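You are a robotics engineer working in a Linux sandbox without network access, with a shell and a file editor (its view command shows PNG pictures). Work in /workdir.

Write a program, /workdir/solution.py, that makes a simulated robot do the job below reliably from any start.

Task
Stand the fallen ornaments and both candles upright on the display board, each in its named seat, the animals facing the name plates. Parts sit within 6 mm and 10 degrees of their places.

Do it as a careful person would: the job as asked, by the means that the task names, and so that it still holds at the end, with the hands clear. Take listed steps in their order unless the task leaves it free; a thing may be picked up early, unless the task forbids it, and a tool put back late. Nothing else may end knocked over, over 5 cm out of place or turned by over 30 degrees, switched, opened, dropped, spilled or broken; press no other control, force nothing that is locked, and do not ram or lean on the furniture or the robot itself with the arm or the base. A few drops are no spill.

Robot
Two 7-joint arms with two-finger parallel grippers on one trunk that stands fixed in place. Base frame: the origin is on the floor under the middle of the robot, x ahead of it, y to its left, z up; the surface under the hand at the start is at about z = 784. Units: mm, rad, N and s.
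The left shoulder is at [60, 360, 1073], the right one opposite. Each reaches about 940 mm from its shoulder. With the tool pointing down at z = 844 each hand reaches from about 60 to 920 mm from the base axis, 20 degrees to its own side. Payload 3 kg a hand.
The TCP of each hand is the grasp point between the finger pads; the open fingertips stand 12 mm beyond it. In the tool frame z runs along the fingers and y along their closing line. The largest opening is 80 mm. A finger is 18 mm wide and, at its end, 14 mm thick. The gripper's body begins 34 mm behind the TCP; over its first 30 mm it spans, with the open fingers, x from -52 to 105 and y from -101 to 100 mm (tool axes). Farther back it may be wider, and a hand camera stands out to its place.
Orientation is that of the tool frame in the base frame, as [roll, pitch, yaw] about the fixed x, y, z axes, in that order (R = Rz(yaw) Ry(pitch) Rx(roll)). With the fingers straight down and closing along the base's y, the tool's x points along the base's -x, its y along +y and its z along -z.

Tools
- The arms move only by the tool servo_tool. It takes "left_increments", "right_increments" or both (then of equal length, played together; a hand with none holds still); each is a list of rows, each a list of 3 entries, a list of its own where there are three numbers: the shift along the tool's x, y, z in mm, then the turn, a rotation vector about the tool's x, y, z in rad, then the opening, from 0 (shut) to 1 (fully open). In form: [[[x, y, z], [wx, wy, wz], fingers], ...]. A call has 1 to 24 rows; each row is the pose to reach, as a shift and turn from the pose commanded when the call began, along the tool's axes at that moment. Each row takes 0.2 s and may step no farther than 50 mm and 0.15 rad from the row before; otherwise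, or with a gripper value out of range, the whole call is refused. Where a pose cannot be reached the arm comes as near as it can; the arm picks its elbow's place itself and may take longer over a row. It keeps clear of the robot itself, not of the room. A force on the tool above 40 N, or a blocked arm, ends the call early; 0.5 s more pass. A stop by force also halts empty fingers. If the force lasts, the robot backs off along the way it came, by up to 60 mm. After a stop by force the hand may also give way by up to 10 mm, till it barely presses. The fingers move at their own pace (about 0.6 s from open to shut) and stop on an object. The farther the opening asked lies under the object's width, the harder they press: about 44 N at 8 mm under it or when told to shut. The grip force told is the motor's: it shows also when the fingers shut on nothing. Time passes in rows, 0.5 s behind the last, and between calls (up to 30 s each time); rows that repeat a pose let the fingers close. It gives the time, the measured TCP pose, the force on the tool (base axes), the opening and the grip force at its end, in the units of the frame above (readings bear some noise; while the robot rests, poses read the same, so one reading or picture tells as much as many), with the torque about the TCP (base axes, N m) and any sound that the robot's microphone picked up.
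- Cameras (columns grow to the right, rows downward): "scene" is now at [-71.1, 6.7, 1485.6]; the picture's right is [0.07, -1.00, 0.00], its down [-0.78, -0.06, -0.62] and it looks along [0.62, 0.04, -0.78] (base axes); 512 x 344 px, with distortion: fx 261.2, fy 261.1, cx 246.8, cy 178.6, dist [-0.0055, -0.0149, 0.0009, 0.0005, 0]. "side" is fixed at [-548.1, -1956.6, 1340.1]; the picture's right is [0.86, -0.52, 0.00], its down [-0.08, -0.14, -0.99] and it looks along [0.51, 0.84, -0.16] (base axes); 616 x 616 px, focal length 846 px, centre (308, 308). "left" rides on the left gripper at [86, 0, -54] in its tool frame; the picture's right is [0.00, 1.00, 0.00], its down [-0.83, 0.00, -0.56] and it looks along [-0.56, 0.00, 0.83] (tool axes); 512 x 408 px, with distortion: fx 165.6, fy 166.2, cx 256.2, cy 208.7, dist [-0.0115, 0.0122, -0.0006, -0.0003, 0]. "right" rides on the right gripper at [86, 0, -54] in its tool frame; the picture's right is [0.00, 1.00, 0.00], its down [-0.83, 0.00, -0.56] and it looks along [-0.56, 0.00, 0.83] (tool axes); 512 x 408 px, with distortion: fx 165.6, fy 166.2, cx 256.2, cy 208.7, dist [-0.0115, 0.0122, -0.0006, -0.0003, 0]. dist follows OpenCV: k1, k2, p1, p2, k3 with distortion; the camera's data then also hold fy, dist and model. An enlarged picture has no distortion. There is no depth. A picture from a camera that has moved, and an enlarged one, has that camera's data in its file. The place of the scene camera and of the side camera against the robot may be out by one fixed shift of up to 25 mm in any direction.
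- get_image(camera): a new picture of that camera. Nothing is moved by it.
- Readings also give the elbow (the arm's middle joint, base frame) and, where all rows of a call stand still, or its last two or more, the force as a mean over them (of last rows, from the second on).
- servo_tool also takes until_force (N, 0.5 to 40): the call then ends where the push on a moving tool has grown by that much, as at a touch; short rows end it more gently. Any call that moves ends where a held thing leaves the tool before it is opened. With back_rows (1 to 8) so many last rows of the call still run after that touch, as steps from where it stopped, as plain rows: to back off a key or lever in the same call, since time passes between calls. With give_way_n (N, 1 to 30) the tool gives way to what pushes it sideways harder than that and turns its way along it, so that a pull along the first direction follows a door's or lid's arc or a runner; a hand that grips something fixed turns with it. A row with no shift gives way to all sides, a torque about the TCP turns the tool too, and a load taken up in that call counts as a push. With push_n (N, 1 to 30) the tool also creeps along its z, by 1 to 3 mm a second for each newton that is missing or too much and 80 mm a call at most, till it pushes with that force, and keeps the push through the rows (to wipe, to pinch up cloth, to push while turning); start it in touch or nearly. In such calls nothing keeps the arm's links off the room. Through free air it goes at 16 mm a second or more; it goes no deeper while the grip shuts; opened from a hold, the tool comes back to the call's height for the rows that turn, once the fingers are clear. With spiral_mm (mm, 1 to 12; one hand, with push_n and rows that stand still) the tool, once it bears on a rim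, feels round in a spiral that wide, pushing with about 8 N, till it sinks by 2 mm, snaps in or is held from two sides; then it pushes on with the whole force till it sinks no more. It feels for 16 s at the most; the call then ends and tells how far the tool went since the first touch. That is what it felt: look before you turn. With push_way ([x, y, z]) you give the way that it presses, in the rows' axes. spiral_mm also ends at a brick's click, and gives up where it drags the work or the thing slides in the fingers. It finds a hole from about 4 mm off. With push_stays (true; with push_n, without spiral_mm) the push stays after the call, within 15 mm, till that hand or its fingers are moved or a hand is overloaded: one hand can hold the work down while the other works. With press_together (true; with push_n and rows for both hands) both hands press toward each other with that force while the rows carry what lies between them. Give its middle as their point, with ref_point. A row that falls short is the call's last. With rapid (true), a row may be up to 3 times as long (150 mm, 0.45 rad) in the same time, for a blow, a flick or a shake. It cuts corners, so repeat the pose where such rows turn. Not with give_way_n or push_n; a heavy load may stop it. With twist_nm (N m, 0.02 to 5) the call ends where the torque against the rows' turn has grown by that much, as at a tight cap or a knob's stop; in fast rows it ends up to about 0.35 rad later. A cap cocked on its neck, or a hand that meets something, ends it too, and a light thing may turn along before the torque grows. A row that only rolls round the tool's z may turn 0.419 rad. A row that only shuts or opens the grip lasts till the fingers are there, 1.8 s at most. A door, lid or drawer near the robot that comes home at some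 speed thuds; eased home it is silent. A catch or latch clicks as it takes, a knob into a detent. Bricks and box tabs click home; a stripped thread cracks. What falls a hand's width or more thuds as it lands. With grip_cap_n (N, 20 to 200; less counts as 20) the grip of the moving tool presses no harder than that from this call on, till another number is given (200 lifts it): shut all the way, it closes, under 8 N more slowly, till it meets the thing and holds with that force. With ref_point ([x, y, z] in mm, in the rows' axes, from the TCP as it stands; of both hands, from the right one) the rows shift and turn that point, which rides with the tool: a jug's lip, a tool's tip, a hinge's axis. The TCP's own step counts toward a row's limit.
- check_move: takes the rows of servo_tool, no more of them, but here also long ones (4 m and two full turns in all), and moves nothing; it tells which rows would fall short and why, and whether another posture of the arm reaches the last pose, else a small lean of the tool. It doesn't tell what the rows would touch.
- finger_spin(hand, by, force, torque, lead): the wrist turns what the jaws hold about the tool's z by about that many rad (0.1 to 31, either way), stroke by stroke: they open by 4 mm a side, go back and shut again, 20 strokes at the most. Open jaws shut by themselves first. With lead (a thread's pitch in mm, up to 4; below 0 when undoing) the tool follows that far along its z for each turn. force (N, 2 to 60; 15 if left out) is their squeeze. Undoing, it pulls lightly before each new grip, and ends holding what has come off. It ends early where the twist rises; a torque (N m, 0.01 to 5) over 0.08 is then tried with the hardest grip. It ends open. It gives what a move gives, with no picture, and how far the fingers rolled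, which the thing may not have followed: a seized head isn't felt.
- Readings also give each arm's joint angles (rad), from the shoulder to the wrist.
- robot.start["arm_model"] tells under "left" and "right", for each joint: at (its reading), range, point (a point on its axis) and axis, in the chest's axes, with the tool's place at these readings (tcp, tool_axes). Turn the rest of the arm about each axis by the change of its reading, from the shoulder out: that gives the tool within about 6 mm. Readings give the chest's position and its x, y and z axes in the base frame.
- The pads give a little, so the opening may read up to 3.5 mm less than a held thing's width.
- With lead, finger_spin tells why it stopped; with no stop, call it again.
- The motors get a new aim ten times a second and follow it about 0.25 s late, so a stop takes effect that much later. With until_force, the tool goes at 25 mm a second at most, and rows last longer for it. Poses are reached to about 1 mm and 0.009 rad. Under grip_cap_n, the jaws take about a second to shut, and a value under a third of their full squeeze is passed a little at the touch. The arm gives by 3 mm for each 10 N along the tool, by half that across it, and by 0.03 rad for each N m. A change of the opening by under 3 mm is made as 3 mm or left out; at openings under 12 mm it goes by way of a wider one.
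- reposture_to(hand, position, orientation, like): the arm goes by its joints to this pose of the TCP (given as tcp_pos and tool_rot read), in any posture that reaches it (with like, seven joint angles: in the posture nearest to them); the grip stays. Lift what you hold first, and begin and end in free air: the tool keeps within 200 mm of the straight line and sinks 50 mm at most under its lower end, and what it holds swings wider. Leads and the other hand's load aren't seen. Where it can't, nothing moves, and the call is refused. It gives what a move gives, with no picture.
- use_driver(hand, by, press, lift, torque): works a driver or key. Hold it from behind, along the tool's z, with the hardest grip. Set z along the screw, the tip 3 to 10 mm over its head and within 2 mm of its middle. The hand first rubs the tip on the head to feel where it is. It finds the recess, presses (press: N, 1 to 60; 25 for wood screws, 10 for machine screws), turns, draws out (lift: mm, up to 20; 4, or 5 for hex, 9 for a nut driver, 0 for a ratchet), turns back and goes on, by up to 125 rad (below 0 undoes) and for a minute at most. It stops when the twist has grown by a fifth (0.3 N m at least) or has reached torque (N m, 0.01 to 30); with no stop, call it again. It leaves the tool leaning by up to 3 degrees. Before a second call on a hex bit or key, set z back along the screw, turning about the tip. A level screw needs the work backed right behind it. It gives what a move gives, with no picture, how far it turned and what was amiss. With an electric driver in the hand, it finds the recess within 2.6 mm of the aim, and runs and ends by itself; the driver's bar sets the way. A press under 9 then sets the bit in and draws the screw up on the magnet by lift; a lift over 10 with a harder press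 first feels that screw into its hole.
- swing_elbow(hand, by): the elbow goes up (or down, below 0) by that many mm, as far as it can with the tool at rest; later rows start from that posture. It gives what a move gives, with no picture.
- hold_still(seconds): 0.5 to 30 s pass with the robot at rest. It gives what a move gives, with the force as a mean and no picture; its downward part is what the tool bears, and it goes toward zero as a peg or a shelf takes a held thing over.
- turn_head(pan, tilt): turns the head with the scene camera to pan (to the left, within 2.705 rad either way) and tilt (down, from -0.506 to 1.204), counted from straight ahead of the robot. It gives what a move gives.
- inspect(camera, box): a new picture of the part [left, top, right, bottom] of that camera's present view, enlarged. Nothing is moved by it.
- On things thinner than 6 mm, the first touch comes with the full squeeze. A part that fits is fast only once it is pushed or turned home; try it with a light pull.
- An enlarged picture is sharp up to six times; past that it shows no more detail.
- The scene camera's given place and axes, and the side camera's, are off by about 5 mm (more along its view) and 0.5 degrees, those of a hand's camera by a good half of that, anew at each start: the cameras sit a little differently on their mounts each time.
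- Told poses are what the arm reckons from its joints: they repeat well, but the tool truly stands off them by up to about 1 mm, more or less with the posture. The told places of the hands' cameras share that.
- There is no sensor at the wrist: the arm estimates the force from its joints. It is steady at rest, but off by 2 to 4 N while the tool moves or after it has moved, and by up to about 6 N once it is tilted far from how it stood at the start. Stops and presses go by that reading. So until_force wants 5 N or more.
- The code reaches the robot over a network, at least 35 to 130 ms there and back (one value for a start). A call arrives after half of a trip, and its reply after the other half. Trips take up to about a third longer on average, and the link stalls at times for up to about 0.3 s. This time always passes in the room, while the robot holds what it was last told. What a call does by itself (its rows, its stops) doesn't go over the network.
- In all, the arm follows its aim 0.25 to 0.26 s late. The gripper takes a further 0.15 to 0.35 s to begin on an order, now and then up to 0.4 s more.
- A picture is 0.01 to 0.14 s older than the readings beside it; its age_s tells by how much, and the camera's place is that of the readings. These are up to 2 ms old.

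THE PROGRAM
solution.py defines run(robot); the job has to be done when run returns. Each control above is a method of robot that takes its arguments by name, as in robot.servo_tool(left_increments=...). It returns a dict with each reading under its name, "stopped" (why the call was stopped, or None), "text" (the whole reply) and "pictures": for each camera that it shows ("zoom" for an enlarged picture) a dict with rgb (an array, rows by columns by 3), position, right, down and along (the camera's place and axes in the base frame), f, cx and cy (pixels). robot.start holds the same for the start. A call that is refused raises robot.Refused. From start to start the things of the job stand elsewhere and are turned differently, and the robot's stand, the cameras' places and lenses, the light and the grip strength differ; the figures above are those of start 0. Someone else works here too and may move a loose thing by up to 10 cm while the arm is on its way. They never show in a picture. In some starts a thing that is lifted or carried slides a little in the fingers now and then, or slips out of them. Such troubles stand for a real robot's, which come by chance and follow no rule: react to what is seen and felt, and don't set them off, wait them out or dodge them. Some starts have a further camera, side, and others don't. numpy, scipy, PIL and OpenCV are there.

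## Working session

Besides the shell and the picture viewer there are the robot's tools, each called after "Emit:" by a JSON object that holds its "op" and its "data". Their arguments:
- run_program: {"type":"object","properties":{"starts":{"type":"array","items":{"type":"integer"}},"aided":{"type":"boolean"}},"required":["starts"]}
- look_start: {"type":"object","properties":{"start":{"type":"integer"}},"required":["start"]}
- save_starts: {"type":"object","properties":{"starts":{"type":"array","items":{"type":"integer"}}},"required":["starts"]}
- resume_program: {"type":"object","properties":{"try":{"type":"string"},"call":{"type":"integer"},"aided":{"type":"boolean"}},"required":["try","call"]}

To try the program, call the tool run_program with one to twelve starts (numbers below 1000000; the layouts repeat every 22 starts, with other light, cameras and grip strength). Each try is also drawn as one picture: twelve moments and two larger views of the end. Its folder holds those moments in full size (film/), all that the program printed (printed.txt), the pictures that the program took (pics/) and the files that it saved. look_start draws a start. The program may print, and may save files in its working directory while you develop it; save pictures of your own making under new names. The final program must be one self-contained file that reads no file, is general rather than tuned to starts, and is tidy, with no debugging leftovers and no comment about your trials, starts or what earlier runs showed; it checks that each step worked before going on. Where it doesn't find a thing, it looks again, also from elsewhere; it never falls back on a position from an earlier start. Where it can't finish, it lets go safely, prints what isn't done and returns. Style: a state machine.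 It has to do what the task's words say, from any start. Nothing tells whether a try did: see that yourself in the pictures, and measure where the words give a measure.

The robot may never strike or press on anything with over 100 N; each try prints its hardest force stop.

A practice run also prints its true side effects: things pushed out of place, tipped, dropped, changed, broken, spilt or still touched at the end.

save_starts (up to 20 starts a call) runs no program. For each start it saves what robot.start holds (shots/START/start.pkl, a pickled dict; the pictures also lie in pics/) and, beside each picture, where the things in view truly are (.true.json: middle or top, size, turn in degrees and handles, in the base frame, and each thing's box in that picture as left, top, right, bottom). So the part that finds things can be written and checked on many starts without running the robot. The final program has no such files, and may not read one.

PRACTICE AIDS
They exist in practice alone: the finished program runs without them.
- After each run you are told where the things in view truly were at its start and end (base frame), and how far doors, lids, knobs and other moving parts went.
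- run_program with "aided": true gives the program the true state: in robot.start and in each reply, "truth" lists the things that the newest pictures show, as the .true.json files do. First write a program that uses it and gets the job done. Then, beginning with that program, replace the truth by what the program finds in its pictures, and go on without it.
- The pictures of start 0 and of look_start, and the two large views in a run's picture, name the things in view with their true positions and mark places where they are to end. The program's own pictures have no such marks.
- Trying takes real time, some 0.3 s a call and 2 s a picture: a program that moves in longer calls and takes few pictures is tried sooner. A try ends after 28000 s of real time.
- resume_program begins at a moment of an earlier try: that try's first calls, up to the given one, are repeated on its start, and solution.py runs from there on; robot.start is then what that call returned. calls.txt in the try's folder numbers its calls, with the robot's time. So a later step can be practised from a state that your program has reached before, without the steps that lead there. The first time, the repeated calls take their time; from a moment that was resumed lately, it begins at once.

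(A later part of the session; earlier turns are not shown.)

```bash
cd /workdir; tools/lg 037_start48 100 116 200; grep -n "load pot" runs/037_start*/log.txt | sed 's/\(.*\)tilt \([0-9]*\)\/\([0-9.]*\)\(.*\)/\2 \3 \1/' | awk '{d=$1-$2; if(d<0)d=-d; if(d>3)print}' | tr -s ' ' | cut -c1-200
```

```text
 plan spray left place cost 1.0 [529. 354. 868. 180. -40. 90.] None
place spray call 247 view 80 t 381 real 552
 watch (np.float64(11.2), array([ 161., -276., 105.])) 0.3s
 load spray [81, 82] [0.81 0.74] moved [ 0.9 0.2 -0.3 0.1 0.3 -0.2] err[ 0.3 -0.9 0.9] tilt 0/1 yaw 0/0.0 w 34.8 0.6s
 load spray [83, 84] [0.86 0.86] moved [-0.5 -0.2 0.2 0.1 1.5 0. ] err[ 0.4 -0.4 -0.1] tilt 2/1 yaw 0/0.0 w 34.8 0.5s
 load spray [85, 86] [0.86 0.85] moved [-0.2 -0.1 -0. -0. 0.2 0.1] err[ 0.1 -0.4 -0.2] tilt 0/1 yaw 0/0.0 w 34.8 0.5s
 lower -0.1 [-0.5 0.7 -0.3 -0.1 0.2 -0.1] [-0.6, -0.6, -0.8]
 load spray [87, 88] [0.58 0.76] moved [-0.7 0.3 0.1 0.1 0.1 0. ] err[ 0.2 -0.6 -0.4] tilt 0/1 yaw -0/0.0 w 34.8 0.5s
 sits True [ 1. -0.7 -0.5 0.3 -0. 0. ] err[ 0.2 -0.6 -0.4] tilt 0/1 yaw -0/0.0
 stop 271 servo_tool left stopped in row 1 (left hand): the force on the tool passed its limit a [529.6 354.6 867.9] [ 1.1 0.3 -0.1]
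verify spray call 274 view 91 t 408 real 600
 locate spray [89, 90] [0.83 0.94] moved [1.64 0.48] err[ 0. -1. 1.2] tilt 0/0 yaw -0/0.0
 sits True [ 0.8 -1.3 0.3 -0. -0. -0.3] err[-0. -0.9 0.5] tilt 0/0 yaw -0/0.0
survey spray call 274 view 91 t 408 real 602
 panda SEAT; rhino [677. -46. 808.]; lion SEAT; spray SEAT; candle [831. 116. 817.]; candle [824. 206. 811.]; tiger [864. -25. 803.]; pot [ 658. -157. 819.]
80 84 runs/037_start44/log.txt:280: load pot [170, 171] [0. 0.59] moved [ 0.2 2. 0.6 0.1 -3. -2. ] err[-102.4 66.2 -62.6] 
79 84 runs/037_start44/log.txt:304: load pot [188, 189] [0.24 0.56] moved [ 1.4 1. -0.7 0.4 -3.7 -0. ] err[ 80. -94.3 -62. ] 
92 84 runs/037_start50/log.txt:566: load pot [349, 350] [0.29 0.58] moved [ 0.2 0.3 8.3 -0.3 8.7 -0.7] err[-99.3 68.8 -64.5] 
```

```bash
cd /workdir && wc -l src/*.py && ls runs | tail -15 && cat tools/build.sh
```

```text
   176 src/10_geometry.py
   164 src/30_arm.py
   289 src/35_shapes.py
    44 src/36_room.py
   257 src/40_hand.py
   180 src/50_camera.py
    94 src/52_board.py
   310 src/54_finder.py
    96 src/60_cell.py
    93 src/62_reach.py
   108 src/64_survey.py
   202 src/66_search.py
   281 src/70_plans.py
   173 src/80_skills.py
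   182 src/90_job.py
  2649 total
036_start3
036_start4
036_start5
037_start44
037_start45
037_start46
037_start47
037_start48
037_start49
037_start50
037_start51
037_start52
037_start53
037_start54
037_start55
#!/bin/bash
# usage: tools/build.sh [dev files] : solution.py from the modules and optional dev files
cat /workdir/src/*.py "$@" > /workdir/solution.py; python3 -m py_compile /workdir/solution.py && wc -l /workdir/solution.py
```

```bash
cd /workdir && tools/lg 037_start53 150 200 200
```

```text
 load spray [101, 102] [0.82 0.8 ] moved [-0.3 -0. 0.1 0. 1.5 -0. ] err[ 1.2 0.1 -0.8] tilt 1/0 yaw -0/-1.0 w 34.9 0.6s
 load spray [103, 104] [0.86 0.85] moved [-0. 0.1 0.2 0.1 0. 0. ] err[ 1.2 -0.1 -0.6] tilt 0/1 yaw -0/-1.0 w 34.9 0.5s
 lower 0.4 [ 0.3 -0.1 -0.3 0.2 0. 0. ] [0.0, -0.6, -0.1]
 load spray [105, 106] [0.61 0.77] moved [-1.2 0.2 0.5 0.1 0.2 -0. ] err[ 1.4 0. -1.4] tilt 0/1 yaw 0/0.0 w 34.9 0.4s
 sits True [-0.1 -0.5 -0.7 0.2 0.2 0.2] err[ 1.4 0. -1.4] tilt 0/1 yaw 0/0.0
verify spray call 339 view 109 t 506 real 736
 locate spray [107, 108] [0.86 0.99] moved [1.54 1.1 ] err[ 1.2 -0.8 -0.1] tilt 0/0 yaw -1/0.0
 sits True [-0.2 -1.4 0.2 -0. 0. -0.9] err[ 1.1 -0.7 -0.5] tilt 0/0 yaw -1/0.0
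survey spray call 339 view 109 t 506 real 739
 panda SEAT; rhino SEAT; lion SEAT; spray SEAT; candle [816. 170. 811.]; candle [817. 78. 817.]; tiger [853. -46. 802.]; pot [ 647. -207. 816.]
choose call 346 view 110 t 518 real 751
 locate candle [111, 110] [0.8 0.36] moved [ 8.81 172.27] err[-0.4 -1.2 -7.1] tilt 96/89 yaw -53/-53.0
 plan candle left pass cost 12.5 [816. 170. 805. 174. -0. 127.] at [ 0. -3. 31.] lean 90 w 58
pick candle call 351 view 112 t 526 real 767
 locate candle [112, 111, 110] [0.87 0.49 0.47] moved [6.42 5.13] err[ 3.7 -1.2 -2.2] tilt 99/89 yaw -49/-53.0
 grip off [ 0.1 -0.6 0.3 0.4 0.1 0.3] force [0.5, -1.4, 1.2]
 grip 55.8 58.1 25.2 [0.7, -1.0, -0.1]
lift candle call 358 view 113 t 542 real 782
route candle call 359 view 113 t 544 real 784
 plan candle left pass_on cost 3.1 [ 385. 7. 911. -140. 0. -180.] at [-0. -0. 47.] lean 40 w 50
pass_on candle call 359 view 113 t 544 real 786
 load candle [113, 114] [0.13 0.39] moved [-0. 0. 0. -0. 0. 0.] err[ 5.8 -3.7 3.4] tilt 50/136 yaw 180/-4.0 w 54.7 2.2s
 grip off [ 0.1 -0.2 -0.4 0.3 0.1 -0. ] force [-3.0, -3.6, 1.6]
 grip 49.3 50.5 25.2 [-10.7, -3.7, 2.6]
route candle call 377 view 115 t 576 real 830
 plan candle right place cost 1.7 [ 529. 23. 840. -180. -40. 180.] None
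place candle call 377 view 115 t 576 real 831
 watch (np.float64(4.1), array([-43., 249., 63.])) 0.3s
 load candle [116, 117] [0.49 0.16] moved [ 0.3 0.2 -1.2 0.1 1.7 0.1] err[ 1.3 0.1 11.6] tilt 1/173 yaw -90/85.0 w 49.0 2.1s
 load candle [118, 119] [0.53 0.5 ] moved [-4.8 0.2 0.1 -0.1 16.3 -0.1] err[ 1.5 0.2 11.4] tilt 16/171 yaw -90/84.0 w 49.0 2.2s
lift candle call 394 view 120 t 600 real 877
route candle call 396 view 120 t 603 real 883
 plan candle right place cost 0.8 [ 524. 22. 841. -180. -22. 180.] None
place candle call 396 view 120 t 603 real 883
 watch (np.float64(4.5), array([-38., 249., 62.])) 0.3s
 load candle [121, 122] [0.52 0.39] moved [-0.9 -0.3 0.2 -0.1 -2.1 -0. ] err[-1.4 -0.8 11.6] tilt 2/170 yaw -90/84.0 w 49.0 2.2s
 load candle [123, 124] [0.53 0.35] moved [-0.2 -0.7 0.4 -0.2 -4.6 -0.1] err[ 0.3 -0.6 11.7] tilt 4/172 yaw -90/85.0 w 49.0 2.1s
 load candle [125, 126] [0.55 0.22] moved [ 0.5 -0.1 0. -0.4 -3.9 -0.2] err[ 1.6 -0.8 12.1] tilt 4/173 yaw -90/85.0 w 49.0 1.9s
 lower 4.1 [ 2. 0.4 -3.6 0.3 0.2 0.3] [-0.9, 0.0, -0.2]
 load candle [127, 128] [0.58 0.13] moved [-0.1 0.1 2. -0.3 -2.5 -0.1] err[ 2.5 -0.7 -1.6] tilt 2/171 yaw -90/86.0 w 49.7 2.3s
 sits True [-0.4 1.2 2.6 2.3 -0.1 -0.1] err[ 2.5 -0.7 -1.6] tilt 2/171 yaw -90/86.0
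verify candle call 424 view 131 t 634 real 954
 locate candle [129, 130] [0.77 0.11] moved [13.3 12.42] err[ 3.1 -11.7 -5.7] tilt 13/172 yaw -90/86.0
 TROUBLE the candle does not stand in its seat
recover candle call 424 view 131 t 634 real 955
survey candle call 424 view 131 t 634 real 955
```

```bash
cd /workdir && cat src/54_finder.py
```

```text
# -------------------------------------------------------- finding the things

LYING_PLAY = np.array([30, 30, 2.5, 0.1, 0.1, 0.5])
STANDING_PLAY = np.array([30, 30, 2.0, 0.004, 0.004, 0.5])
HELD_PLAY = np.array([4, 1.5, 4, 0.08, 0.15, 0.08])
HELD_POT_PLAY = np.array([4, 1.5, 4, 0.03, 0.15, 0.03])
SQUARED_PLAY = np.array([4, 1.5, 4, 0.004, 0.15, 0.004])
SNUG_PLAY = np.array([1.2, 1.2, 1.2, 0.004, 0.012, 0.004])
SEATED_PLAY = np.array([5, 5, 3, 0.06, 0.06, 0.15])
FLUSH_PLAY = np.array([5, 5, 0.3, 0.004, 0.004, 0.15])
GOOD, FAIR, SURE, DOUBTFUL = 0.7, 0.6, 0.5, 0.42
AMPLE_POINTS = 70
NEAR_SEARCH, WIDE_SEARCH = (6, 4, 3, 2, 1.5, 1.2), (12, 9, 6, 4, 3, 2, 1.5, 1.2)


def fit(shape, guess, views, play, screens=(), reaches=NEAR_SEARCH, pivot=None):
    """Moves a thing from the guess until its outline lies on the edges in the views.

    The play says how far it may be off along and about the axes of the pivot (mm, then rad), which
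    is its centre unless given. Each view may be shifted a little too, the head's more than a hand's.
    """
    plays = np.concatenate([play] + [[0.5 if view.camera.hand else 2.5] * 3 for view in views])
    pivot = pose(None, apply(guess, shape.centre)) if pivot is None else pivot
    axes, frame, change = pivot[:3, :3], guess, np.zeros(len(plays))
    for reach in reaches:
        rows, wanted = [np.diag(1 / plays)], [-change / plays]
        for number, view in enumerate(views):
            own = slice(6 + 3 * number, 9 + 3 * number)
            points, normals, mixes = visible_outline(shape, shifted(frame, change[own]), view, screens)
            if len(points) > 10:
                offsets, clearness = view.edges(points, normals, reach, mixes, shape.leafy)
                weights = robust(offsets, clearness, reach, 40) / (0.1 + np.linalg.norm(points[0] - view.eye) / 700)
                row = np.zeros((len(points), len(plays)))
                row[:, :6], row[:, own] = sensitivity(shifted(pivot, axes @ change[:3] + change[own]), points, normals), normals
                rows.append(row * weights[:, None])
                wanted.append(offsets * weights)
        change += np.linalg.lstsq(np.vstack(rows), np.concatenate(wanted), rcond=None)[0]
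        frame = pivot @ twist(change[:6]) @ inverse(pivot) @ guess
    return tool_pose(frame[:3, 3], frame[:3, 2], guess[:3, 1]) if shape.discs else frame


def is_upright(frame):
    return frame[2, 2] > math.cos(12 * DEG)


def levelled(frame):
    """The nearest pose that stands exactly upright."""
    return tool_pose(frame[:3, 3], Z, frame[:3, 1])


def mean_agreement(shape, frame, views, screens):
    return np.mean([agreement(shape, frame, view, screens) for view in views])


def fit_resting(shape, guess, views, screens, reaches=NEAR_SEARCH):
    """Fits a thing that lies or stands. If it is about upright it stands level, unless the views clearly show a lean."""
    free = fit(shape, guess, views, LYING_PLAY, screens, reaches)
    if not is_upright(guess):
        return free
    level = fit(shape, levelled(guess), views, STANDING_PLAY, screens, reaches)
    leans = not shape.leafy and free[2, 2] < math.cos(5 * DEG) and (
        mean_agreement(shape, free, views, screens) > mean_agreement(shape, level, views, screens) + 0.08)
    return free if leans else level


def mixes_of(kinds):
    return np.array([OUTWARD_MIXES.get(kind, (0, 0, 0)) for kind in kinds]).reshape(-1, 3)


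def visible_outline(shape, frame, view, screens):
    if np.linalg.norm(apply(frame, shape.centre) - view.eye) < shape.radius + 5:
        return np.zeros((3, 0, 3))
    points, normals, kinds = shape.outline(frame, view.eye)
    seen = view.sees(points, screens) & ~view.camera.cell.in_board(points)
    if shape.leafy:
        plant = view.sample(view.plant, (points - normals)[None])[0]
        seen &= (plant < 0.4) | ~screened(view.eye, points, move_balls(frame, shape.foliage))
        kinds = np.where(is_upright(frame) & (apply(inverse(frame), points)[:, 2] < 4), "foot", kinds)
    return points[seen], normals[seen], mixes_of(kinds[seen])


def outline_match(shape, frame, view, screens):
    """The share of the visible outline that lies on edges of the picture, and the number of its points."""
    points, normals, mixes = visible_outline(shape, frame, view, screens)
    if len(points) < 25:
        return 0.0, 0
    slack = max(0.8, np.linalg.norm(points[0] - view.eye) / view.focal)
    offsets, clearness = view.edges(points, normals, 3 * slack, mixes, shape.leafy)
    return np.mean(np.minimum(1, 1.5 * clearness) * np.exp(-0.5 * (offsets / slack) ** 2)), len(points)


def agreement(shape, frame, view, screens=()):
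    """How well the picture bears out a pose, from 0 to 1: by edges on the outline and by colour within it."""
    on_edges, count = outline_match(shape, frame, view, screens)
    if not count:
        return 0.0
    if shape.leafy:
        score = on_edges * (0.6 + 0.4 * foliage_match(shape, frame, view))
    else:
        score = 0.65 * on_edges + 0.35 * colour_match(shape, frame, view, screens, on_edges)
    return float(score * min(1, count / AMPLE_POINTS) / (2 if shows_other_end(shape, frame, view, screens) else 1))


def shows_other_end(shape, frame, view, screens):
    """Whether a candle is the other way round: the wax fills its top, but gold rings the label on its bottom."""
    eye = apply(inverse(frame), view.eye)
    for z, _, facing in shape.discs:
        if unit(eye - Z * z)[2] * facing > 0.45:
            inner, outer = (np.vstack([shape.ring((radius, 0, z, 0), ROUND, 24)[:, :3] for radius in radii])
                            for radii in ((6, 9, 12), (17.5, 19, 20.5)))
            zones = [apply(frame, points) for points in (inner, outer[outer[:, :2] @ eye[:2] > 0])]
            zones = [points[view.sees(points, screens)] for points in zones]
            if min(map(len, zones)) > 10:
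                middle, edge = (np.median(view.sample(view.tones, points[None])[0] @ OUTWARD_MIXES["gold"]) for points in zones)
                return (middle - edge > 0.55) == (facing > 0)
    return False


def colour_match(shape, frame, view, screens, otherwise):
    """How well the shape's sign colour fills the parts that should have it, and keeps to them."""
    centre, cell_size = apply(frame, shape.centre), shape.radius / 25
    sight, distance = looking(view.eye, centre), np.linalg.norm(centre - view.eye)
    drawing = sketch(shape, inverse(sight) @ frame, distance / cell_size, 35)
    plane = picture_plane(sight, distance, cell_size, 35)
    seen = view.sees(plane, screens) & ndimage.binary_dilation(drawing, iterations=6)
    own = np.isin(drawing, [number + 1 for number, (colour, _) in enumerate(shape.parts) if colour == shape.sign]) & seen
    if own.sum() < 30:
        return otherwise
    tint = view.sample(view.tint(shape.sign), plane)
    return math.sqrt(min(1, 1.6 * tint[own].mean())) * (tint[own].sum() + 1) / (tint[seen].sum() + 1)


def foliage_match(shape, frame, view):
    """How much plant the picture has where the foliage should be; 1 if too little of that is in sight."""
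    leaves = apply(frame, shape.foliage[:, :3])
    leaves = leaves[view.sees(leaves)]
    return min(1, 1.5 * view.sample(view.plant, leaves[None]).mean()) if len(leaves) > 12 else 1


def best_foliage(shape, frame, view):
    """The quarter turn of a square pot at which its foliage best explains the plant in the picture: (match, pose).

    The match is 1 where it covers the leaves and blossoms well, is filled by them and keeps out of the table.
    """
    def match(turned):
        own = (sketch(shape, inverse(sight) @ turned, distance / 8, 45) == len(shape.parts) + 1) & seen
        sunk = TABLE_HEIGHT - (move_balls(turned, shape.foliage) @ (0, 0, 1, -1)).min()
        return 3 * plant[own].sum() ** 2 / ((plant.sum() + 1) * (own.sum() + 1)) - max(0, sunk - 45) / 160

    centre = apply(frame, Z * shape.sign_centre[2])
    sight, distance = looking(view.eye, centre), np.linalg.norm(centre - view.eye)
    plane = picture_plane(sight, distance, 8, 45)
    seen = view.sees(plane)
    plant = view.sample(view.plant, plane) * seen
    turns = [frame @ pose(turn(Z, yaw)) for yaw in (0, 90, 180, 270)]
    matches = np.array([match(turned) for turned in turns])
    best = (matches + (0.18, 0, 0, 0)).argmax()
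    return float(np.clip(matches[best], 0, 1)), turns[best]


def picture_plane(sight, distance, cell_size, half):
    """A square grid of points across a sight line."""
    steps = np.arange(-half, half + 1) * cell_size
    plane = np.dstack([*np.meshgrid(steps, steps), np.full((len(steps),) * 2, distance)])
    return apply(sight, plane.reshape(-1, 3)).reshape(plane.shape)


def spots(view, shape):
    """Sight lines to the places where the picture has the shape's sign colour, the strongest first."""
    size = 0.3 * view.focal * (150 if shape.leafy else shape.least_width) / view.distance
    chance = cv2.GaussianBlur(cv2.resize(view.tint(shape.sign), None, fx=0.25, fy=0.25, interpolation=cv2.INTER_AREA), (0, 0), size / 4)
    peaks = np.argwhere((chance == ndimage.maximum_filter(chance, int(size) + 3)) & (chance > 0.15))
    return view.rays(peaks[np.argsort(-chance[tuple(peaks.T)]), ::-1] * 4 + 1.5)


def slopes_doubled(image, full):
    """Edge directions with doubled angles, so that their sense does not count; edges of 'full' strength give 1."""
    across, down = (cv2.Sobel(image, cv2.CV_32F, *way).reshape(image.shape[:2] + (-1,)) / 8 for way in ((1, 0), (0, 1)))
    doubled = np.dstack([(across ** 2 - down ** 2).sum(2), (2 * across * down).sum(2)])
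    return doubled / (np.linalg.norm(doubled, axis=2, keepdims=True) + full ** 2)


def sketch(shape, local, scale, half):
    """Draws the thing as seen along z: for each pixel, the number of the part that shows (0 for none)."""
    corners = shape.silhouettes(local, 16)[0]
    pieces = [(one[:, 2].mean(), number + 1, one) for number, one in enumerate(corners)]
    pieces += [(0, len(corners) + 2, rim) for rim in shape.disc_rims(local, np.zeros(3))]
    circle = np.array([(math.cos(angle), math.sin(angle), 0) for angle in np.arange(10) * math.pi / 5])
    pieces += [(ball[2], len(corners) + 1, ball[:3] + circle * ball[3]) for ball in move_balls(local, shape.foliage)]
    drawing = np.zeros((2 * half + 1,) * 2, np.uint8)
    for _, number, one in sorted(pieces, key=lambda piece: -piece[0]):
        pixels = one[:, :2] / np.maximum(one[:, 2:], 5) * scale + half
        cv2.fillConvexPoly(drawing, (pixels * 8).astype(np.int32), number, shift=3)
    return drawing


def slid(frame, anchor, eye, ray, normal):
    """The pose slid across the plane with this normal until its point 'anchor' lies on the sight line."""
    point = apply(frame, anchor)
    return shifted(frame, eye + ray * ((point - eye) @ normal) / (ray @ normal) - point)


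def best_matches(view, shape, frames, anchor, normal, screens, count):
    """Slides each pose to where its sketch matches the picture, and returns those that match best.

    The poses start with their anchors on one sight line.
    """
    leafy = shape.leafy
    cell_size, slack = (4.0, 20) if leafy else (2.0, 13)
    half = int((np.linalg.norm(shape.balls[:, :3] - anchor, axis=1) + shape.balls[:, 3]).max() / cell_size) + 5
    middle = apply(np.array(frames), anchor).mean(0)
    sight, distance = looking(view.eye, middle), np.linalg.norm(middle - view.eye)
    plane = picture_plane(sight, distance, cell_size, half + slack)
    seen = view.sees(plane, screens).astype(np.float32)
    blur = max(0.5, 0.4 * cell_size * view.focal / distance)
    colours = [colour for colour, _ in shape.parts] + [shape.sign] + ["pale"] * bool(shape.discs)
    tints = {colour: view.sample(cv2.GaussianBlur(view.tint(colour), (0, 0), blur), plane) for colour in set(colours)}
    gains = {colour: (tint - 0.35) * seen * (1 if colour == shape.sign else 0.4) for colour, tint in tints.items()}
    tones = view.sample(cv2.GaussianBlur(view.tones, (0, 0), blur), plane) * np.float32((1, 2.5, 2))
    slopes = slopes_doubled(tones, 0.06) * seen[..., None]
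    numbers = {colour: np.array([False] + [one == colour for one in colours], np.float32) for colour in gains}
    found = []
    for frame in frames:
        drawing = sketch(shape, inverse(sight) @ frame, distance / cell_size, half)
        body = ((drawing > 0) & (drawing != len(shape.parts) + 1)).astype(np.float32)
        contour = slopes_doubled(cv2.GaussianBlur(body, (0, 0), 0.9), 0.15)
        scores = cv2.matchTemplate(slopes, contour, cv2.TM_CCORR) * (6 if leafy else 1)
        for colour, gain in gains.items():
            scores += cv2.matchTemplate(gain, numbers[colour][drawing], cv2.TM_CCORR)
        row, column = np.unravel_index(scores.argmax(), scores.shape)
        found.append((scores.max(), slid(frame, anchor, view.eye, plane[row + half, column + half] - view.eye, normal)))
    chosen = []
    for _, frame in sorted(found, key=lambda one: -one[0]):
        if len(chosen) < count and all(departs(frame, other, 8, 14, shape.centre) for other in chosen):
            chosen.append(frame)
    return chosen


def resting_guesses(view, shape, rests, place, ground, screens):
    """The ways for the thing to lie about this place that match the picture best."""
    frames = [slid(shape.resting(turn(Z, yaw) @ rest, Z * ground), shape.sign_centre, view.eye, place - view.eye, Z)
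              for rest in rests
              for yaw in range(0, 360 // (shape.folds if abs(rest[2, 2]) > 0.99 and not shape.leafy else 1), 10)]
    return best_matches(view, shape, frames, shape.sign_centre, Z, screens, 6)


def slipped(frame, pads, swing, across=0.0, along=0.0):
    """A held thing's pose after it has turned and slid between the pads."""
    return pads @ pose(turn(Y, swing), (across, 0, along)) @ inverse(pads) @ frame


def slip_guesses(shape, believed, pads, views, weights, screens, count):
    """Of all ways in which the thing can have slipped between the pads, those that put its outline best on edges."""
    swings, steps = np.arange(-39, 40, 3.0), np.arange(-18, 19, 2.0)
    slides = np.array([(across, 0, along) for across in steps for along in steps]) @ pads[:3, :3].T
    scores = -0.001 * np.abs(swings)[:, None] - 0.002 * np.linalg.norm(slides, axis=1)
    for view, weight in zip(views, weights / weights.sum()):
        field = view.open_field(np.linalg.norm(pads[:3, 3] - view.eye) - 12, screens)
        for row, swing in zip(scores, swings):
            frame = slipped(believed, pads, swing)
            points, normals, kinds = shape.outline(frame, view.eye, 2.5)
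            bare = ~screened(view.eye, points, move_balls(frame, shape.foliage * (1, 1, 1, 0.85)))
            if bare.sum() > 10:
                inner, outer = (points[bare] + side * normals[bare] + slides[:, None] for side in (-1.2, 1.2))
                rises = ndimage.uniform_filter1d(view.sample(view.tones, outer) - view.sample(view.tones, inner), 3, axis=1)
                strength = edge_strength(rises, mixes_of(kinds[bare])) * (view.sample(view.greyness, inner) if shape.leafy else 1)
                seen = view.sample(field, outer)
                row += weight * (np.minimum(strength / 0.15, 1) * seen).sum(1) / (seen.sum(1) + 30)
    scores = scores.reshape(len(swings), len(steps), len(steps))
    peaks = np.argwhere(scores == ndimage.maximum_filter(scores, 3))
    return [slipped(believed, pads, swings[peak[0]], *steps[peak[1:]]) for peak in peaks[np.argsort(-scores[tuple(peaks.T)])[:count]]]


def flat_on_pads(frame, pads):
    """The nearest pose at which a box is midway between the pads, with two of its sides facing them."""
    local = inverse(pads) @ frame
    side = local[:3, np.abs(local[1, :2]).argmax()]
    local = twist(np.r_[0, 0, 0, np.cross(side, Y * side[1])]) @ local
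    return pads @ shifted(local, -Y * local[1, 3])


def fit_held(shape, believed, pads, views, screens, squared):
    """The pose of a held thing in two views, from the side and along the fingers. A far slip needs better proof.

    A squared thing lies flat on both pads, so that it can only slide along them.
    """
    def tried(guess, reaches, play=HELD_POT_PLAY if shape.leafy else SQUARED_PLAY if squared else HELD_PLAY, bonus=0.0):
        frame = fit(shape, guess, views, play, screens, reaches, pads)
        score = np.average([proof(frame, view) for view in views], weights=weights)
        sunk = views[0].camera.cell.sunk(shape, frame)
        return score + bonus - np.dot(difference(believed, frame, gripped), (0.003, 0.0015)) - 0.03 * max(0, sunk - 2), frame

    def proof(frame, view):
        if not shape.leafy:
            return agreement(shape, frame, view, screens)
        on_edges, count = outline_match(shape, frame, view, screens)
        return on_edges * 1.2 * count / (count + 40)

    gripped = apply(inverse(believed), pads[:3, 3])
    shown = np.array([len(visible_outline(shape, believed, view, screens)[0]) for view in views])
    weights = np.clip(shown / AMPLE_POINTS, (0.2, 1 if shape.leafy else 0.2), 1) ** 2 * (1.5 if shape.leafy else 2, 1)
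    found = [(0.33, believed), tried(believed, NEAR_SEARCH), tried(believed, WIDE_SEARCH)]
    if squared:
        found.append(tried(believed, NEAR_SEARCH[2:], SNUG_PLAY, 0.08))
    if shape.leafy or max(score for score, _ in found) < GOOD:
        start = flat_on_pads(believed, pads) if shape.leafy else believed
        found += [tried(guess, NEAR_SEARCH[1:]) for guess in slip_guesses(shape, start, pads, views, weights, screens, 10)]
    return max(found, key=lambda one: one[0])[1]
```

```bash
cd /workdir && cat src/66_search.py src/64_survey.py
```

```text
MOST_SETBACKS = 12
SEARCH_ORDER = ("pot", "tiger", "spray", "candle", "lion", "panda", "rhino")


def zoom_on(camera, shape, frame):
    """An enlarged picture of a thing."""
    pot_alone = shape.leafy and camera.hand
    view = camera.look([(*apply(frame, Z * 40), 100) if pot_alone else (*apply(frame, shape.centre), shape.radius + 35)])
    return anchored(camera, view, shape, frame)


def anchored(camera, view, shape, frame):
    """The view set true by the board's edges. A hand's camera keeps that correction until its arm travels on."""
    cell, correction = camera.cell, camera.anchor
    if correction is None and cell.on_board(frame[:3, 3]):
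        board, met = calibrate(cell.board, [view], NEARBY_PLAY, FIXED, cell.screens() + [move_balls(frame, shape.balls)])
        correction = cell.board @ inverse(board) if met > 0.6 else None
        camera.anchor = correction if camera.hand else None
    if correction is not None:
        view.told = correction @ view.told
    return view


def overview(cell):
    corners = [(x, y, 30, 150) for x in (-220, 300) for y in (-330, 330)] + [(345, 0, 150, 80)]
    return cell.cameras["scene"].look(move_balls(cell.room, np.array(corners, float)))


def spot_freshener(cell, view):
    """Finds the air freshener, a tall pale can behind the board that the hands must keep clear of."""
    probes = [((0, 27 * side, z), (0, 49 * side, z), 0.1) for side in (1, -1) for z in range(15, 200, 20)]
    probes += [((-12, y, z), (-out, y, 0), 0.08) for y in (-12, 0, 12) for z, out in ((6, 20), (14, 28))]
    probes += [((26, y, 208), (56, y, 212), 0.17) for y in (-12, 0, 12)]
    inner, outer, weights = (np.array(column, float) for column in zip(*probes))
    places = apply(cell.room, [(x, y, -BOARD_THICKNESS) for x in range(100, 386, 5) for y in range(-330, 351, 5)])
    ahead = unit((places - view.eye) * (1, 1, 0))
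    axes = np.stack([ahead, np.cross(Z, ahead), np.broadcast_to(Z, ahead.shape)], 1)
    inner, outer, paleness = places[:, None] + inner @ axes, places[:, None] + outer @ axes, view.tones @ np.float32((1, -2, 3))
    scores = (np.clip(view.sample(paleness, inner) - view.sample(paleness, outer), -0.4, 0.4) * view.inside(outer)) @ weights
    for thing in cell.placed():
        scores[cdist(places, apply(thing.pose, thing.shape.spheres[:, :3])).min(1) < 35] = 0
    best = (scores > scores.max() - 0.08) & (np.linalg.norm(places - places[scores.argmax()], axis=1) < 40)
    if scores.max() > 0.8:
        cell.freshener = pose(cell.room[:3, :3], places[best].mean(0))


def sightings(cell, thing, view):
    """Places on the table where the picture has the thing's colour and no other thing is known."""
    shape, places = thing.shape, []
    others = np.vstack([NOTHING] + [move_balls(other.pose, other.shape.balls[other.shape.balls[:, 3] < 17])
                                    for other in cell.placed(thing)])
    height = cell.board[2, 3] + (80 if shape.leafy else 5)
    for ray in spots(view, shape):
        place = view.eye + ray * (height - view.eye[2]) / min(ray[2], -0.05)
        if cell.on_table(place + shape.leafy * 60 * unit(cell.room[:3, 3] - place)) and view.sees(place[None], [others])[0]:
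            places.append(place)
    return places


def identify(cell, thing, view, place):
    """How the thing would best lie about this place to explain the picture: (agreement, pose)."""
    shape, screens, found = thing.shape, cell.screens(thing), [(0.0, None)]
    place = next((seen for seen in sightings(cell, thing, view) if np.linalg.norm(seen - place) < shape.radius + 10), place)
    for rests, doubt in ((shape.rests, 0.0), (shape.leans, 0.08)):
        if not rests or max(score for score, _ in found) > GOOD:
            break
        for guess in resting_guesses(view, shape, rests, place, cell.ground(place), screens):
            guess = shifted(guess, Z * (cell.ground(apply(guess, shape.centre)) - cell.ground(place)))
            for reaches in (NEAR_SEARCH, WIDE_SEARCH):
                frame = fit_resting(shape, guess, [view], screens, reaches)
                match, frame = best_foliage(shape, frame, view) if shape.leafy else (1, frame)
                if all(np.linalg.norm(apply(frame, shape.centre) - other.centre) > 28 for other in cell.placed(thing)):
                    found.append((agreement(shape, frame, view, screens) - doubt - 0.3 * (1 - match), frame))
    return max(found, key=lambda one: one[0])


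def search(cell, thing, view):
    """Looks for the thing in a wide picture, and more closely wherever that has its colour."""
    found = [(SURE, None)]
    for place in sightings(cell, thing, view)[:4]:
        close = view.camera.look([(*place, 230 if thing.shape.leafy else thing.shape.radius + 45)])
        found.append(identify(cell, thing, close, place))
        if found[-1][0] > GOOD:
            break
    thing.pose = max(found, key=lambda one: one[0])[1]


def confirm(cell, thing, view):
    """Checks that the thing is still where it was. If it has been moved, its pose is renewed or dropped."""
    shape, screens = thing.shape, cell.screens(thing)
    for closely in (False, True):
        view = zoom_on(view.camera, shape, thing.pose) if closely else view
        frame = fit_resting(shape, thing.pose, [view], screens)
        score = agreement(shape, frame, view, screens)
        if score > SURE and not departs(frame, thing.pose, 9, 12, shape.centre):
            return
    in_sight = view.sees(shape.outline(thing.pose, view.eye)[0], [*screens, move_balls(thing.pose, shape.foliage)]).mean()
    if in_sight > 0.45 or (shape.leafy and foliage_match(shape, thing.pose, view) < 0.15):
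        thing.pose, thing.seat = frame if score > GOOD else None, None


def watch_seat(cell, thing, view):
    """Compares a seated thing's outline with the last overview. If that has changed, its seat has to be checked anew."""
    screens = cell.screens(thing)
    if thing.seat and thing.last_seen:
        before, earlier_screens = thing.last_seen
        points, normals, _ = visible_outline(thing.shape, thing.pose, view, screens + earlier_screens)
        if len(points) > 20:
            band = points[:, None] + normals[:, None] * np.linspace(-6, 3, 7)[:, None]
            old, new = (unit((np.diff(one.sample(one.tones, band), axis=1) * (1, 2.5, 2)).ravel()) for one in (before, view))
            thing.seat = thing.seat if old @ new > 0.82 else None
    thing.last_seen = thing.seat and (view, screens)


def sweep(cell, missing):
    """Looks for things that the head does not see from above each part of the table."""
    for x, y in itertools.product((-170, 60, 260), (-240, 0, 240)):
        hand = cell.hands["left" if y > 0 else "right"]
        if any(thing.pose is None for thing in missing):
            hand.other.park()
            reach = plan_look(hand, apply(cell.room, [(x, y, 0)]), 330)
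            if reach:
                reach.enter()
                view = cell.cameras[hand.name].look([(*apply(cell.room, (x, y, 0)), 220)])
                for thing in missing:
                    if thing.pose is None:
                        search(cell, thing, view)
    for thing in missing:
        thing.setbacks += 3 * (thing.pose is None)


def survey(cell):
    """Brings the places of all things up to date, with both hands out of the way."""
    cell.park_hands()
    view = overview(cell)
    board_stays(cell, view)
    for thing in cell.placed():
        confirm(cell, thing, view)
    for thing in sorted(cell.things, key=lambda thing: SEARCH_ORDER.index(thing.name)):
        if thing.pose is None:
            search(cell, thing, view)
    for thing in cell.things:
        watch_seat(cell, thing, view)
    spot_freshener(cell, view)
    sweep(cell, [thing for thing in cell.things if thing.pose is None and thing.setbacks < MOST_SETBACKS])


def locate(cell, thing, views):
    """Fits a thing that rests somewhere to the views, the newest first. Older ones count as far as that one bears them out."""
    shape, screens = thing.shape, cell.screens(thing)
    frames = [fit_resting(shape, thing.pose, views[:1], screens, reaches) for reaches in (NEAR_SEARCH, WIDE_SEARCH)]
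    frames += [fit_resting(shape, nearest(seat.poses(cell.board), thing.pose), views[:1], screens)
               for seat in cell.free_seats(thing) if difference(seat.poses(cell.board)[0], thing.pose)[0] < 40]
    found = [(agreement(shape, frame, views[0], screens), frame) for frame in frames]
    if max(score for score, _ in found) < GOOD:
        toward_head = unit(cell.cameras["scene"].frame[:3, 3] - thing.centre)
        frames = [fit_resting(shape, shifted(thing.pose, toward_head * depth), views[:1], screens, WIDE_SEARCH) for depth in (18, 36, -18)]
        found += [(agreement(shape, frame, views[0], screens) - 0.1, frame) for frame in frames]
    if max(score for score, _ in found) < GOOD and not shape.leafy:
        score, frame = identify(cell, thing, views[0], thing.centre)
        found.append((score - 0.1, frame))
    score, frame = max(found, key=lambda one: one[0])
    if score < (SURE if shape.leafy and not is_upright(frame) else DOUBTFUL):
        thing.pose = thing.seat = None
        search(cell, thing, views[0].camera.look())
        raise Trouble(f"the {thing.name} is not where it was")
    for count in range(len(views), 1, -1):
        joint = [fit_resting(shape, guess, views[:count], screens, reaches)
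                 for guess, reaches in ((thing.pose, NEAR_SEARCH), (frame, NEAR_SEARCH), (frame, WIDE_SEARCH))]
        scores = np.array([[agreement(shape, one, view, screens) for view in views[:count]] for one in joint])
        best = scores.sum(1).argmax()
        if scores[best, 0] > score - 0.06:
            frame = joint[best]
            break
    if any(shows_other_end(shape, frame, view, screens) for view in views):
        upended = fit_resting(shape, frame @ pose(turn(X, 180), Z * shape.height), views, screens)
        frame = max(frame, upended, key=lambda one: mean_agreement(shape, one, views, screens))
    thing.pose = frame


def examine(cell, thing):
    """Takes a close look at the thing with a hand's camera, and another if that leaves doubt. Returns the views."""
    shape = thing.shape
    cell.park_hands()
    wide = shape.leafy and cell.cameras["scene"].look([(*apply(thing.pose, Z * shape.sign_centre[2]), 300)])
    views = [zoom_on(cell.cameras["scene"], shape, thing.pose)]
    hands = sorted(cell.hands.values(), key=lambda hand: np.linalg.norm(hand.arm.shoulder - thing.centre))
    for _ in range(2):
        eyes = [view.eye for view in views]
        reach = next(filter(None, (plan_look(hand, shape.landmarks(thing.pose), 200, eyes, thing) for hand in hands)), None)
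        if reach:
            reach.hand.other.park()
            reach.enter()
            views.insert(0, zoom_on(cell.cameras[reach.hand.name], shape, thing.pose))
        locate(cell, thing, views)
        if wide:
            thing.pose = best_foliage(shape, thing.pose, wide)[1]
        if not reach or agreement(shape, thing.pose, views[0], cell.screens(thing)) > FAIR:
            break
    return views


# ---------------------------------------------------- looking round the table

BOARD_PLAY = (30, 30, 3, 0.0002, 0.0002, 0.05)
NEARBY_PLAY = (2, 2, 0.5, 0.0002, 0.0002, 0.003)
SLIDING_PLAY = (8, 8, 0.01, 0.00001, 0.00001, 0.02)
FIXED = (0.01,) * 3 + (0.00001,) * 3


def spot_board(cell):
    """Finds the board roughly with the head's camera. If that fails, the head turns and the hands draw back."""
    scene, (pan, tilt) = cell.cameras["scene"], cell.readings["head pan, tilt"]
    for draw_back in (False, True):
        for hand in cell.hands.values() if draw_back else ():
            hand.line(shifted(hand.tool, (min(0, 300 - hand.tool[0, 3]), 0, max(0, 1080 - hand.tool[2, 3]))), touch=TOUCH_N)
        for aside in (0, 0.35, -0.35):
            if abs(cell.readings["head pan, tilt"][0] - pan - aside) > 0.05:
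                cell.call("turn_head", pan=pan + aside, tilt=tilt)
                scene.adopt(cell.call("get_image", camera="scene")["pictures"]["scene"])
            near = pose(None, (550, 0, TABLE_HEIGHT + BOARD_THICKNESS))
            board, score = match_board(scene.look(), near, 300, range(-24, 25, 3), 5)
            if score > 0.6:
                return board
    raise Trouble("the display board is not to be seen")


def board_balls(board, ys, radius):
    return move_balls(board, np.array([(0, y, 0, radius) for y in ys], float))


def measure_cast(view, board):
    """The camera's colour cast, from the bare table in front of the board."""
    points = apply(board, [(x, y, -BOARD_THICKNESS) for x in range(-150, -80, 10) for y in range(-330, 331, 15)])
    points = points[view.sees(points)]
    if len(points) > 15:
        view.camera.cast[1:] = np.clip(np.median(view.sample(view.tones, points[None])[0], 0) - TABLE_TONE, -0.12, 0.12)[1:]


def board_views(hand):
    """Pictures of the board from several sides, taken with the hand's camera."""
    cell, views = hand.cell, []
    side = math.copysign(110, hand.arm.shoulder[1])
    for yaw, lean in ((0, 0), (0, 25), (80, 0), (170, -15), (-80, 0)):
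        attitudes = [(yaw + more, lean) for more in (0, 15, -15)]
        tools = np.vstack([viewpoints(hand, apply(cell.board, (x, side, 0)), attitudes, (230, 270, 320)) for x in (-10, -70)])
        obstacles = cell.obstacles(hand)
        costs = crowding(obstacles.hand_gap(tools, hand.width), 25, 45) + np.arange(len(tools)) / 10
        reach = next(reaches(hand, tools[:, None], costs, obstacles), None)
        if reach:
            reach.enter()
            views.append(cell.cameras[hand.name].look(board_balls(cell.board, (side - 130, side + 130), 100)))
            if len(views) == 1:
                board, score = match_board(views[0], cell.board, 60, range(-4, 5), 3)
                cell.board = cell.room = board if score > 0.5 else cell.board
                measure_cast(views[0], cell.board)
    return views


def close_views(camera, board):
    return [camera.look(board_balls(board, (y,), 100)) for y in (-220, 0, 220)]


def align_cameras(cell):
    """Finds the board exactly, and by it the errors in the mounts of all three cameras."""
    scene = cell.cameras["scene"]
    cell.board = cell.room = spot_board(cell)
    views = []
    for hand in cell.hands.values():
        hand.other.park()
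        views += board_views(hand)
        hand.park()
    cell.board, met = calibrate(cell.board, views, BOARD_PLAY, (4, 4, 4, 0.007, 0.007, 0.007), cell.screens())
    cell.room = cell.board
    if met < 0.6:
        raise Trouble("the hands' cameras do not make out the board")
    whole = scene.look(board_balls(cell.board, (-300, 300), 130))
    seen, _ = match_board(whole, cell.board, 70, range(-3, 4), 3)
    scene.error = inverse(scene.mount) @ shifted(scene.frame, (cell.board - seen)[:3, 3])
    calibrate(cell.board, close_views(scene, cell.board), FIXED, (15, 15, 15, 0.009, 0.009, 0.009), cell.screens())
    measure_cast(whole, cell.board)


def board_stays(cell, view):
    """Checks in a wide picture of the head's that the board lies where it did. If not, it is found again."""
    def moved(board):
        return np.linalg.norm(apply(board @ inverse(cell.board), seen) - seen, axis=1).max() > 2.5

    screens = cell.screens() + [move_balls(hand.tool, hand.load_balls()) for hand in cell.hands.values() if hand.load]
    edges = board_edges(cell.board, view.eye)[0]
    seen = edges[view.sees(edges, screens)]
    board, met = calibrate(cell.board, [view], SLIDING_PLAY, FIXED, screens)
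    if len(seen) < 0.15 * len(edges) or (met > 0.5 and not moved(board)):
        return True
    matched = match_board(view, cell.board, 110, range(-20, 21, 2), 4, screens)[0]
    views = close_views(view.camera, matched)
    guesses = [cell.board, board, calibrate(matched, views, SLIDING_PLAY, FIXED, screens)[0]]
    fits = [calibrate(guess, views, SLIDING_PLAY, FIXED, screens) for guess in guesses]
    board, met = max(fits, key=lambda one: one[1] - 0.1 * moved(one[0]))
    if met < 0.6 or not moved(board):
        return True
    for thing in cell.placed():
        if cell.on_board(thing.pose[:3, 3]):
            thing.pose = board @ inverse(cell.board) @ thing.pose
    for camera in cell.cameras.values():
        camera.anchor = None
    cell.board = board
    return False
```

```bash
cd /workdir && tools/run.sh dev/view.py 037_start53 110:candle 111:candle 112:candle 113 114 && echo ok
```

```text
ok
```

View /workdir/viz/m.png

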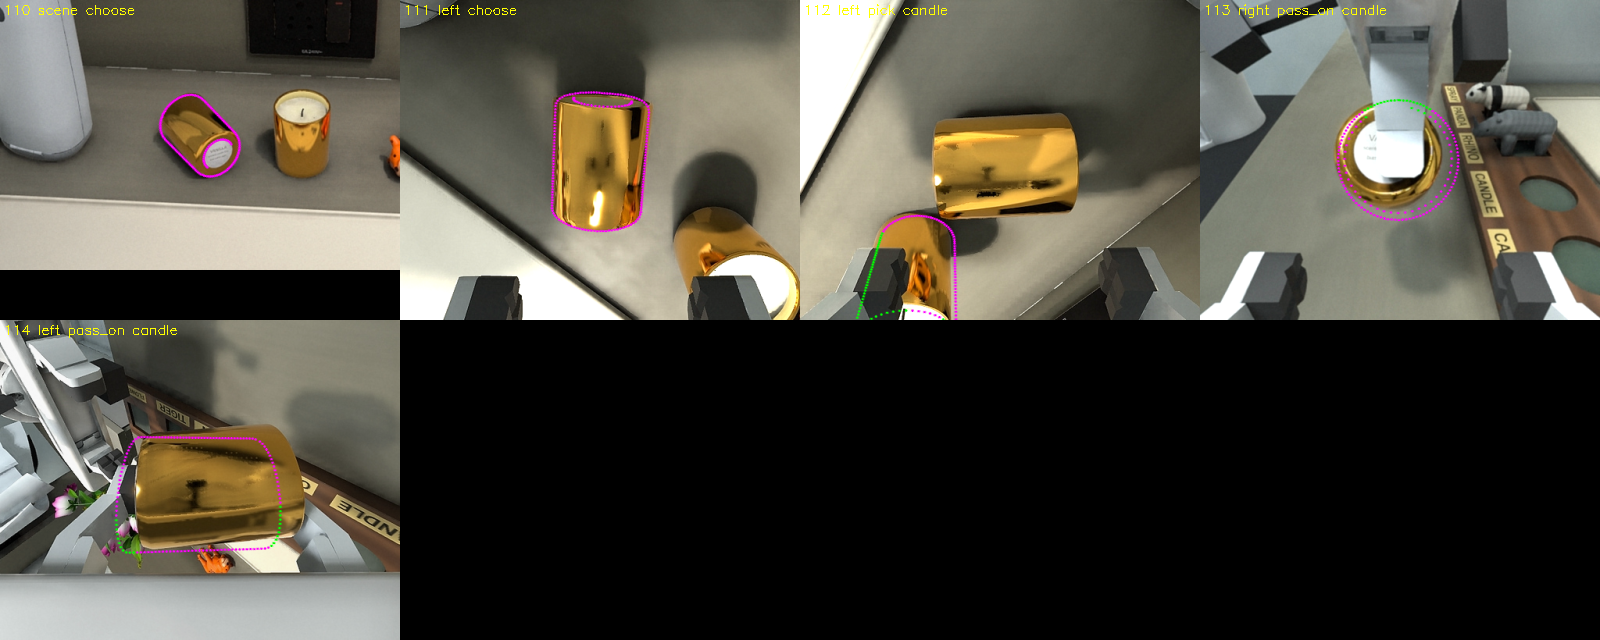

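```bash
cd /workdir && cat tools/run.sh && cat dev/view.py && ls dev && sed -n 1,80p dev/lib.py 2>/dev/null
```

```text
#!/bin/bash
# usage: tools/run.sh script.py args : runs the script after all modules and the offline helpers
f=$1; shift; cat /workdir/src/*.py /workdir/dev/offline.py /workdir/dev/fake.py $f > /tmp/all_$$.py; OMP_NUM_THREADS=1 OPENBLAS_NUM_THREADS=1 python3 /tmp/all_$$.py "$@"
d=load_rec(sys.argv[1]); ims=[]
for a in sys.argv[2:]:
    i=int(a.split(':')[0]); v=d['view'](i); r=v.rec
    if 'fitted' in r: name,f=r['fitted']
    else:
        name=a.split(':')[1] if ':' in a else r['tag'].split()[-1]
        P=[p for n,p in d['views'][min(i+1,len(d['views'])-1)]['things'] if n==name and p is not None]
        f=min(P,key=lambda p:np.linalg.norm(v.pixels(p[None,:3,3])-v.size/2)) if P else None
    im=v.rgb[:,:,::-1].copy(); im=cv2.convertScaleAbs(im,alpha=120/max(im.mean(),50)); k=400/im.shape[1]; im=cv2.resize(im,(400,int(im.shape[0]*k)),interpolation=cv2.INTER_AREA)
    if f is not None:
        p=SHAPES[name].outline(f,v.eye)[0]; s=v.sees(p,[move_balls(f,SHAPES[name].foliage)])
        for u,q in zip(v.pixels(p)*k,s): cv2.circle(im,tuple(np.clip(u*8,-9999,9999).astype(int)),5,(255,0,255) if q else (0,255,0),-1,cv2.LINE_AA,3)
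    cv2.putText(im,f"{i} {r['cam']} {r['tag']}",(3,14),0,.45,(0,255,255),1); ims.append(np.pad(im,((0,320-im.shape[0]),(0,0),(0,0))))
while len(ims)%4: ims.append(ims[0]*0)
cv2.imwrite('/workdir/viz/m.png',np.vstack([np.hstack(ims[i:i+4]) for i in range(0,len(ims),4)]))
base.py
bench_body.py
big.py
bundle.py
chain.py
collect.py
common.py
drop.py
e1.py
e2.py
e3.py
e4.py
e5.py
e6.py
e7.py
e8.py
e9.py
ev1.py
f1.py
fake.py
full.py
groups.py
kin.py
minicell.py
offline.py
only.py
phdbg.py
phview.py
plan0.py
play.py
playlib.py
potfit.py
potheld.py
potrest.py
pv.py
record.py
resume.py
sag.py
smallheld.py
trace.py
turn.py
view.py
viewf.py
```

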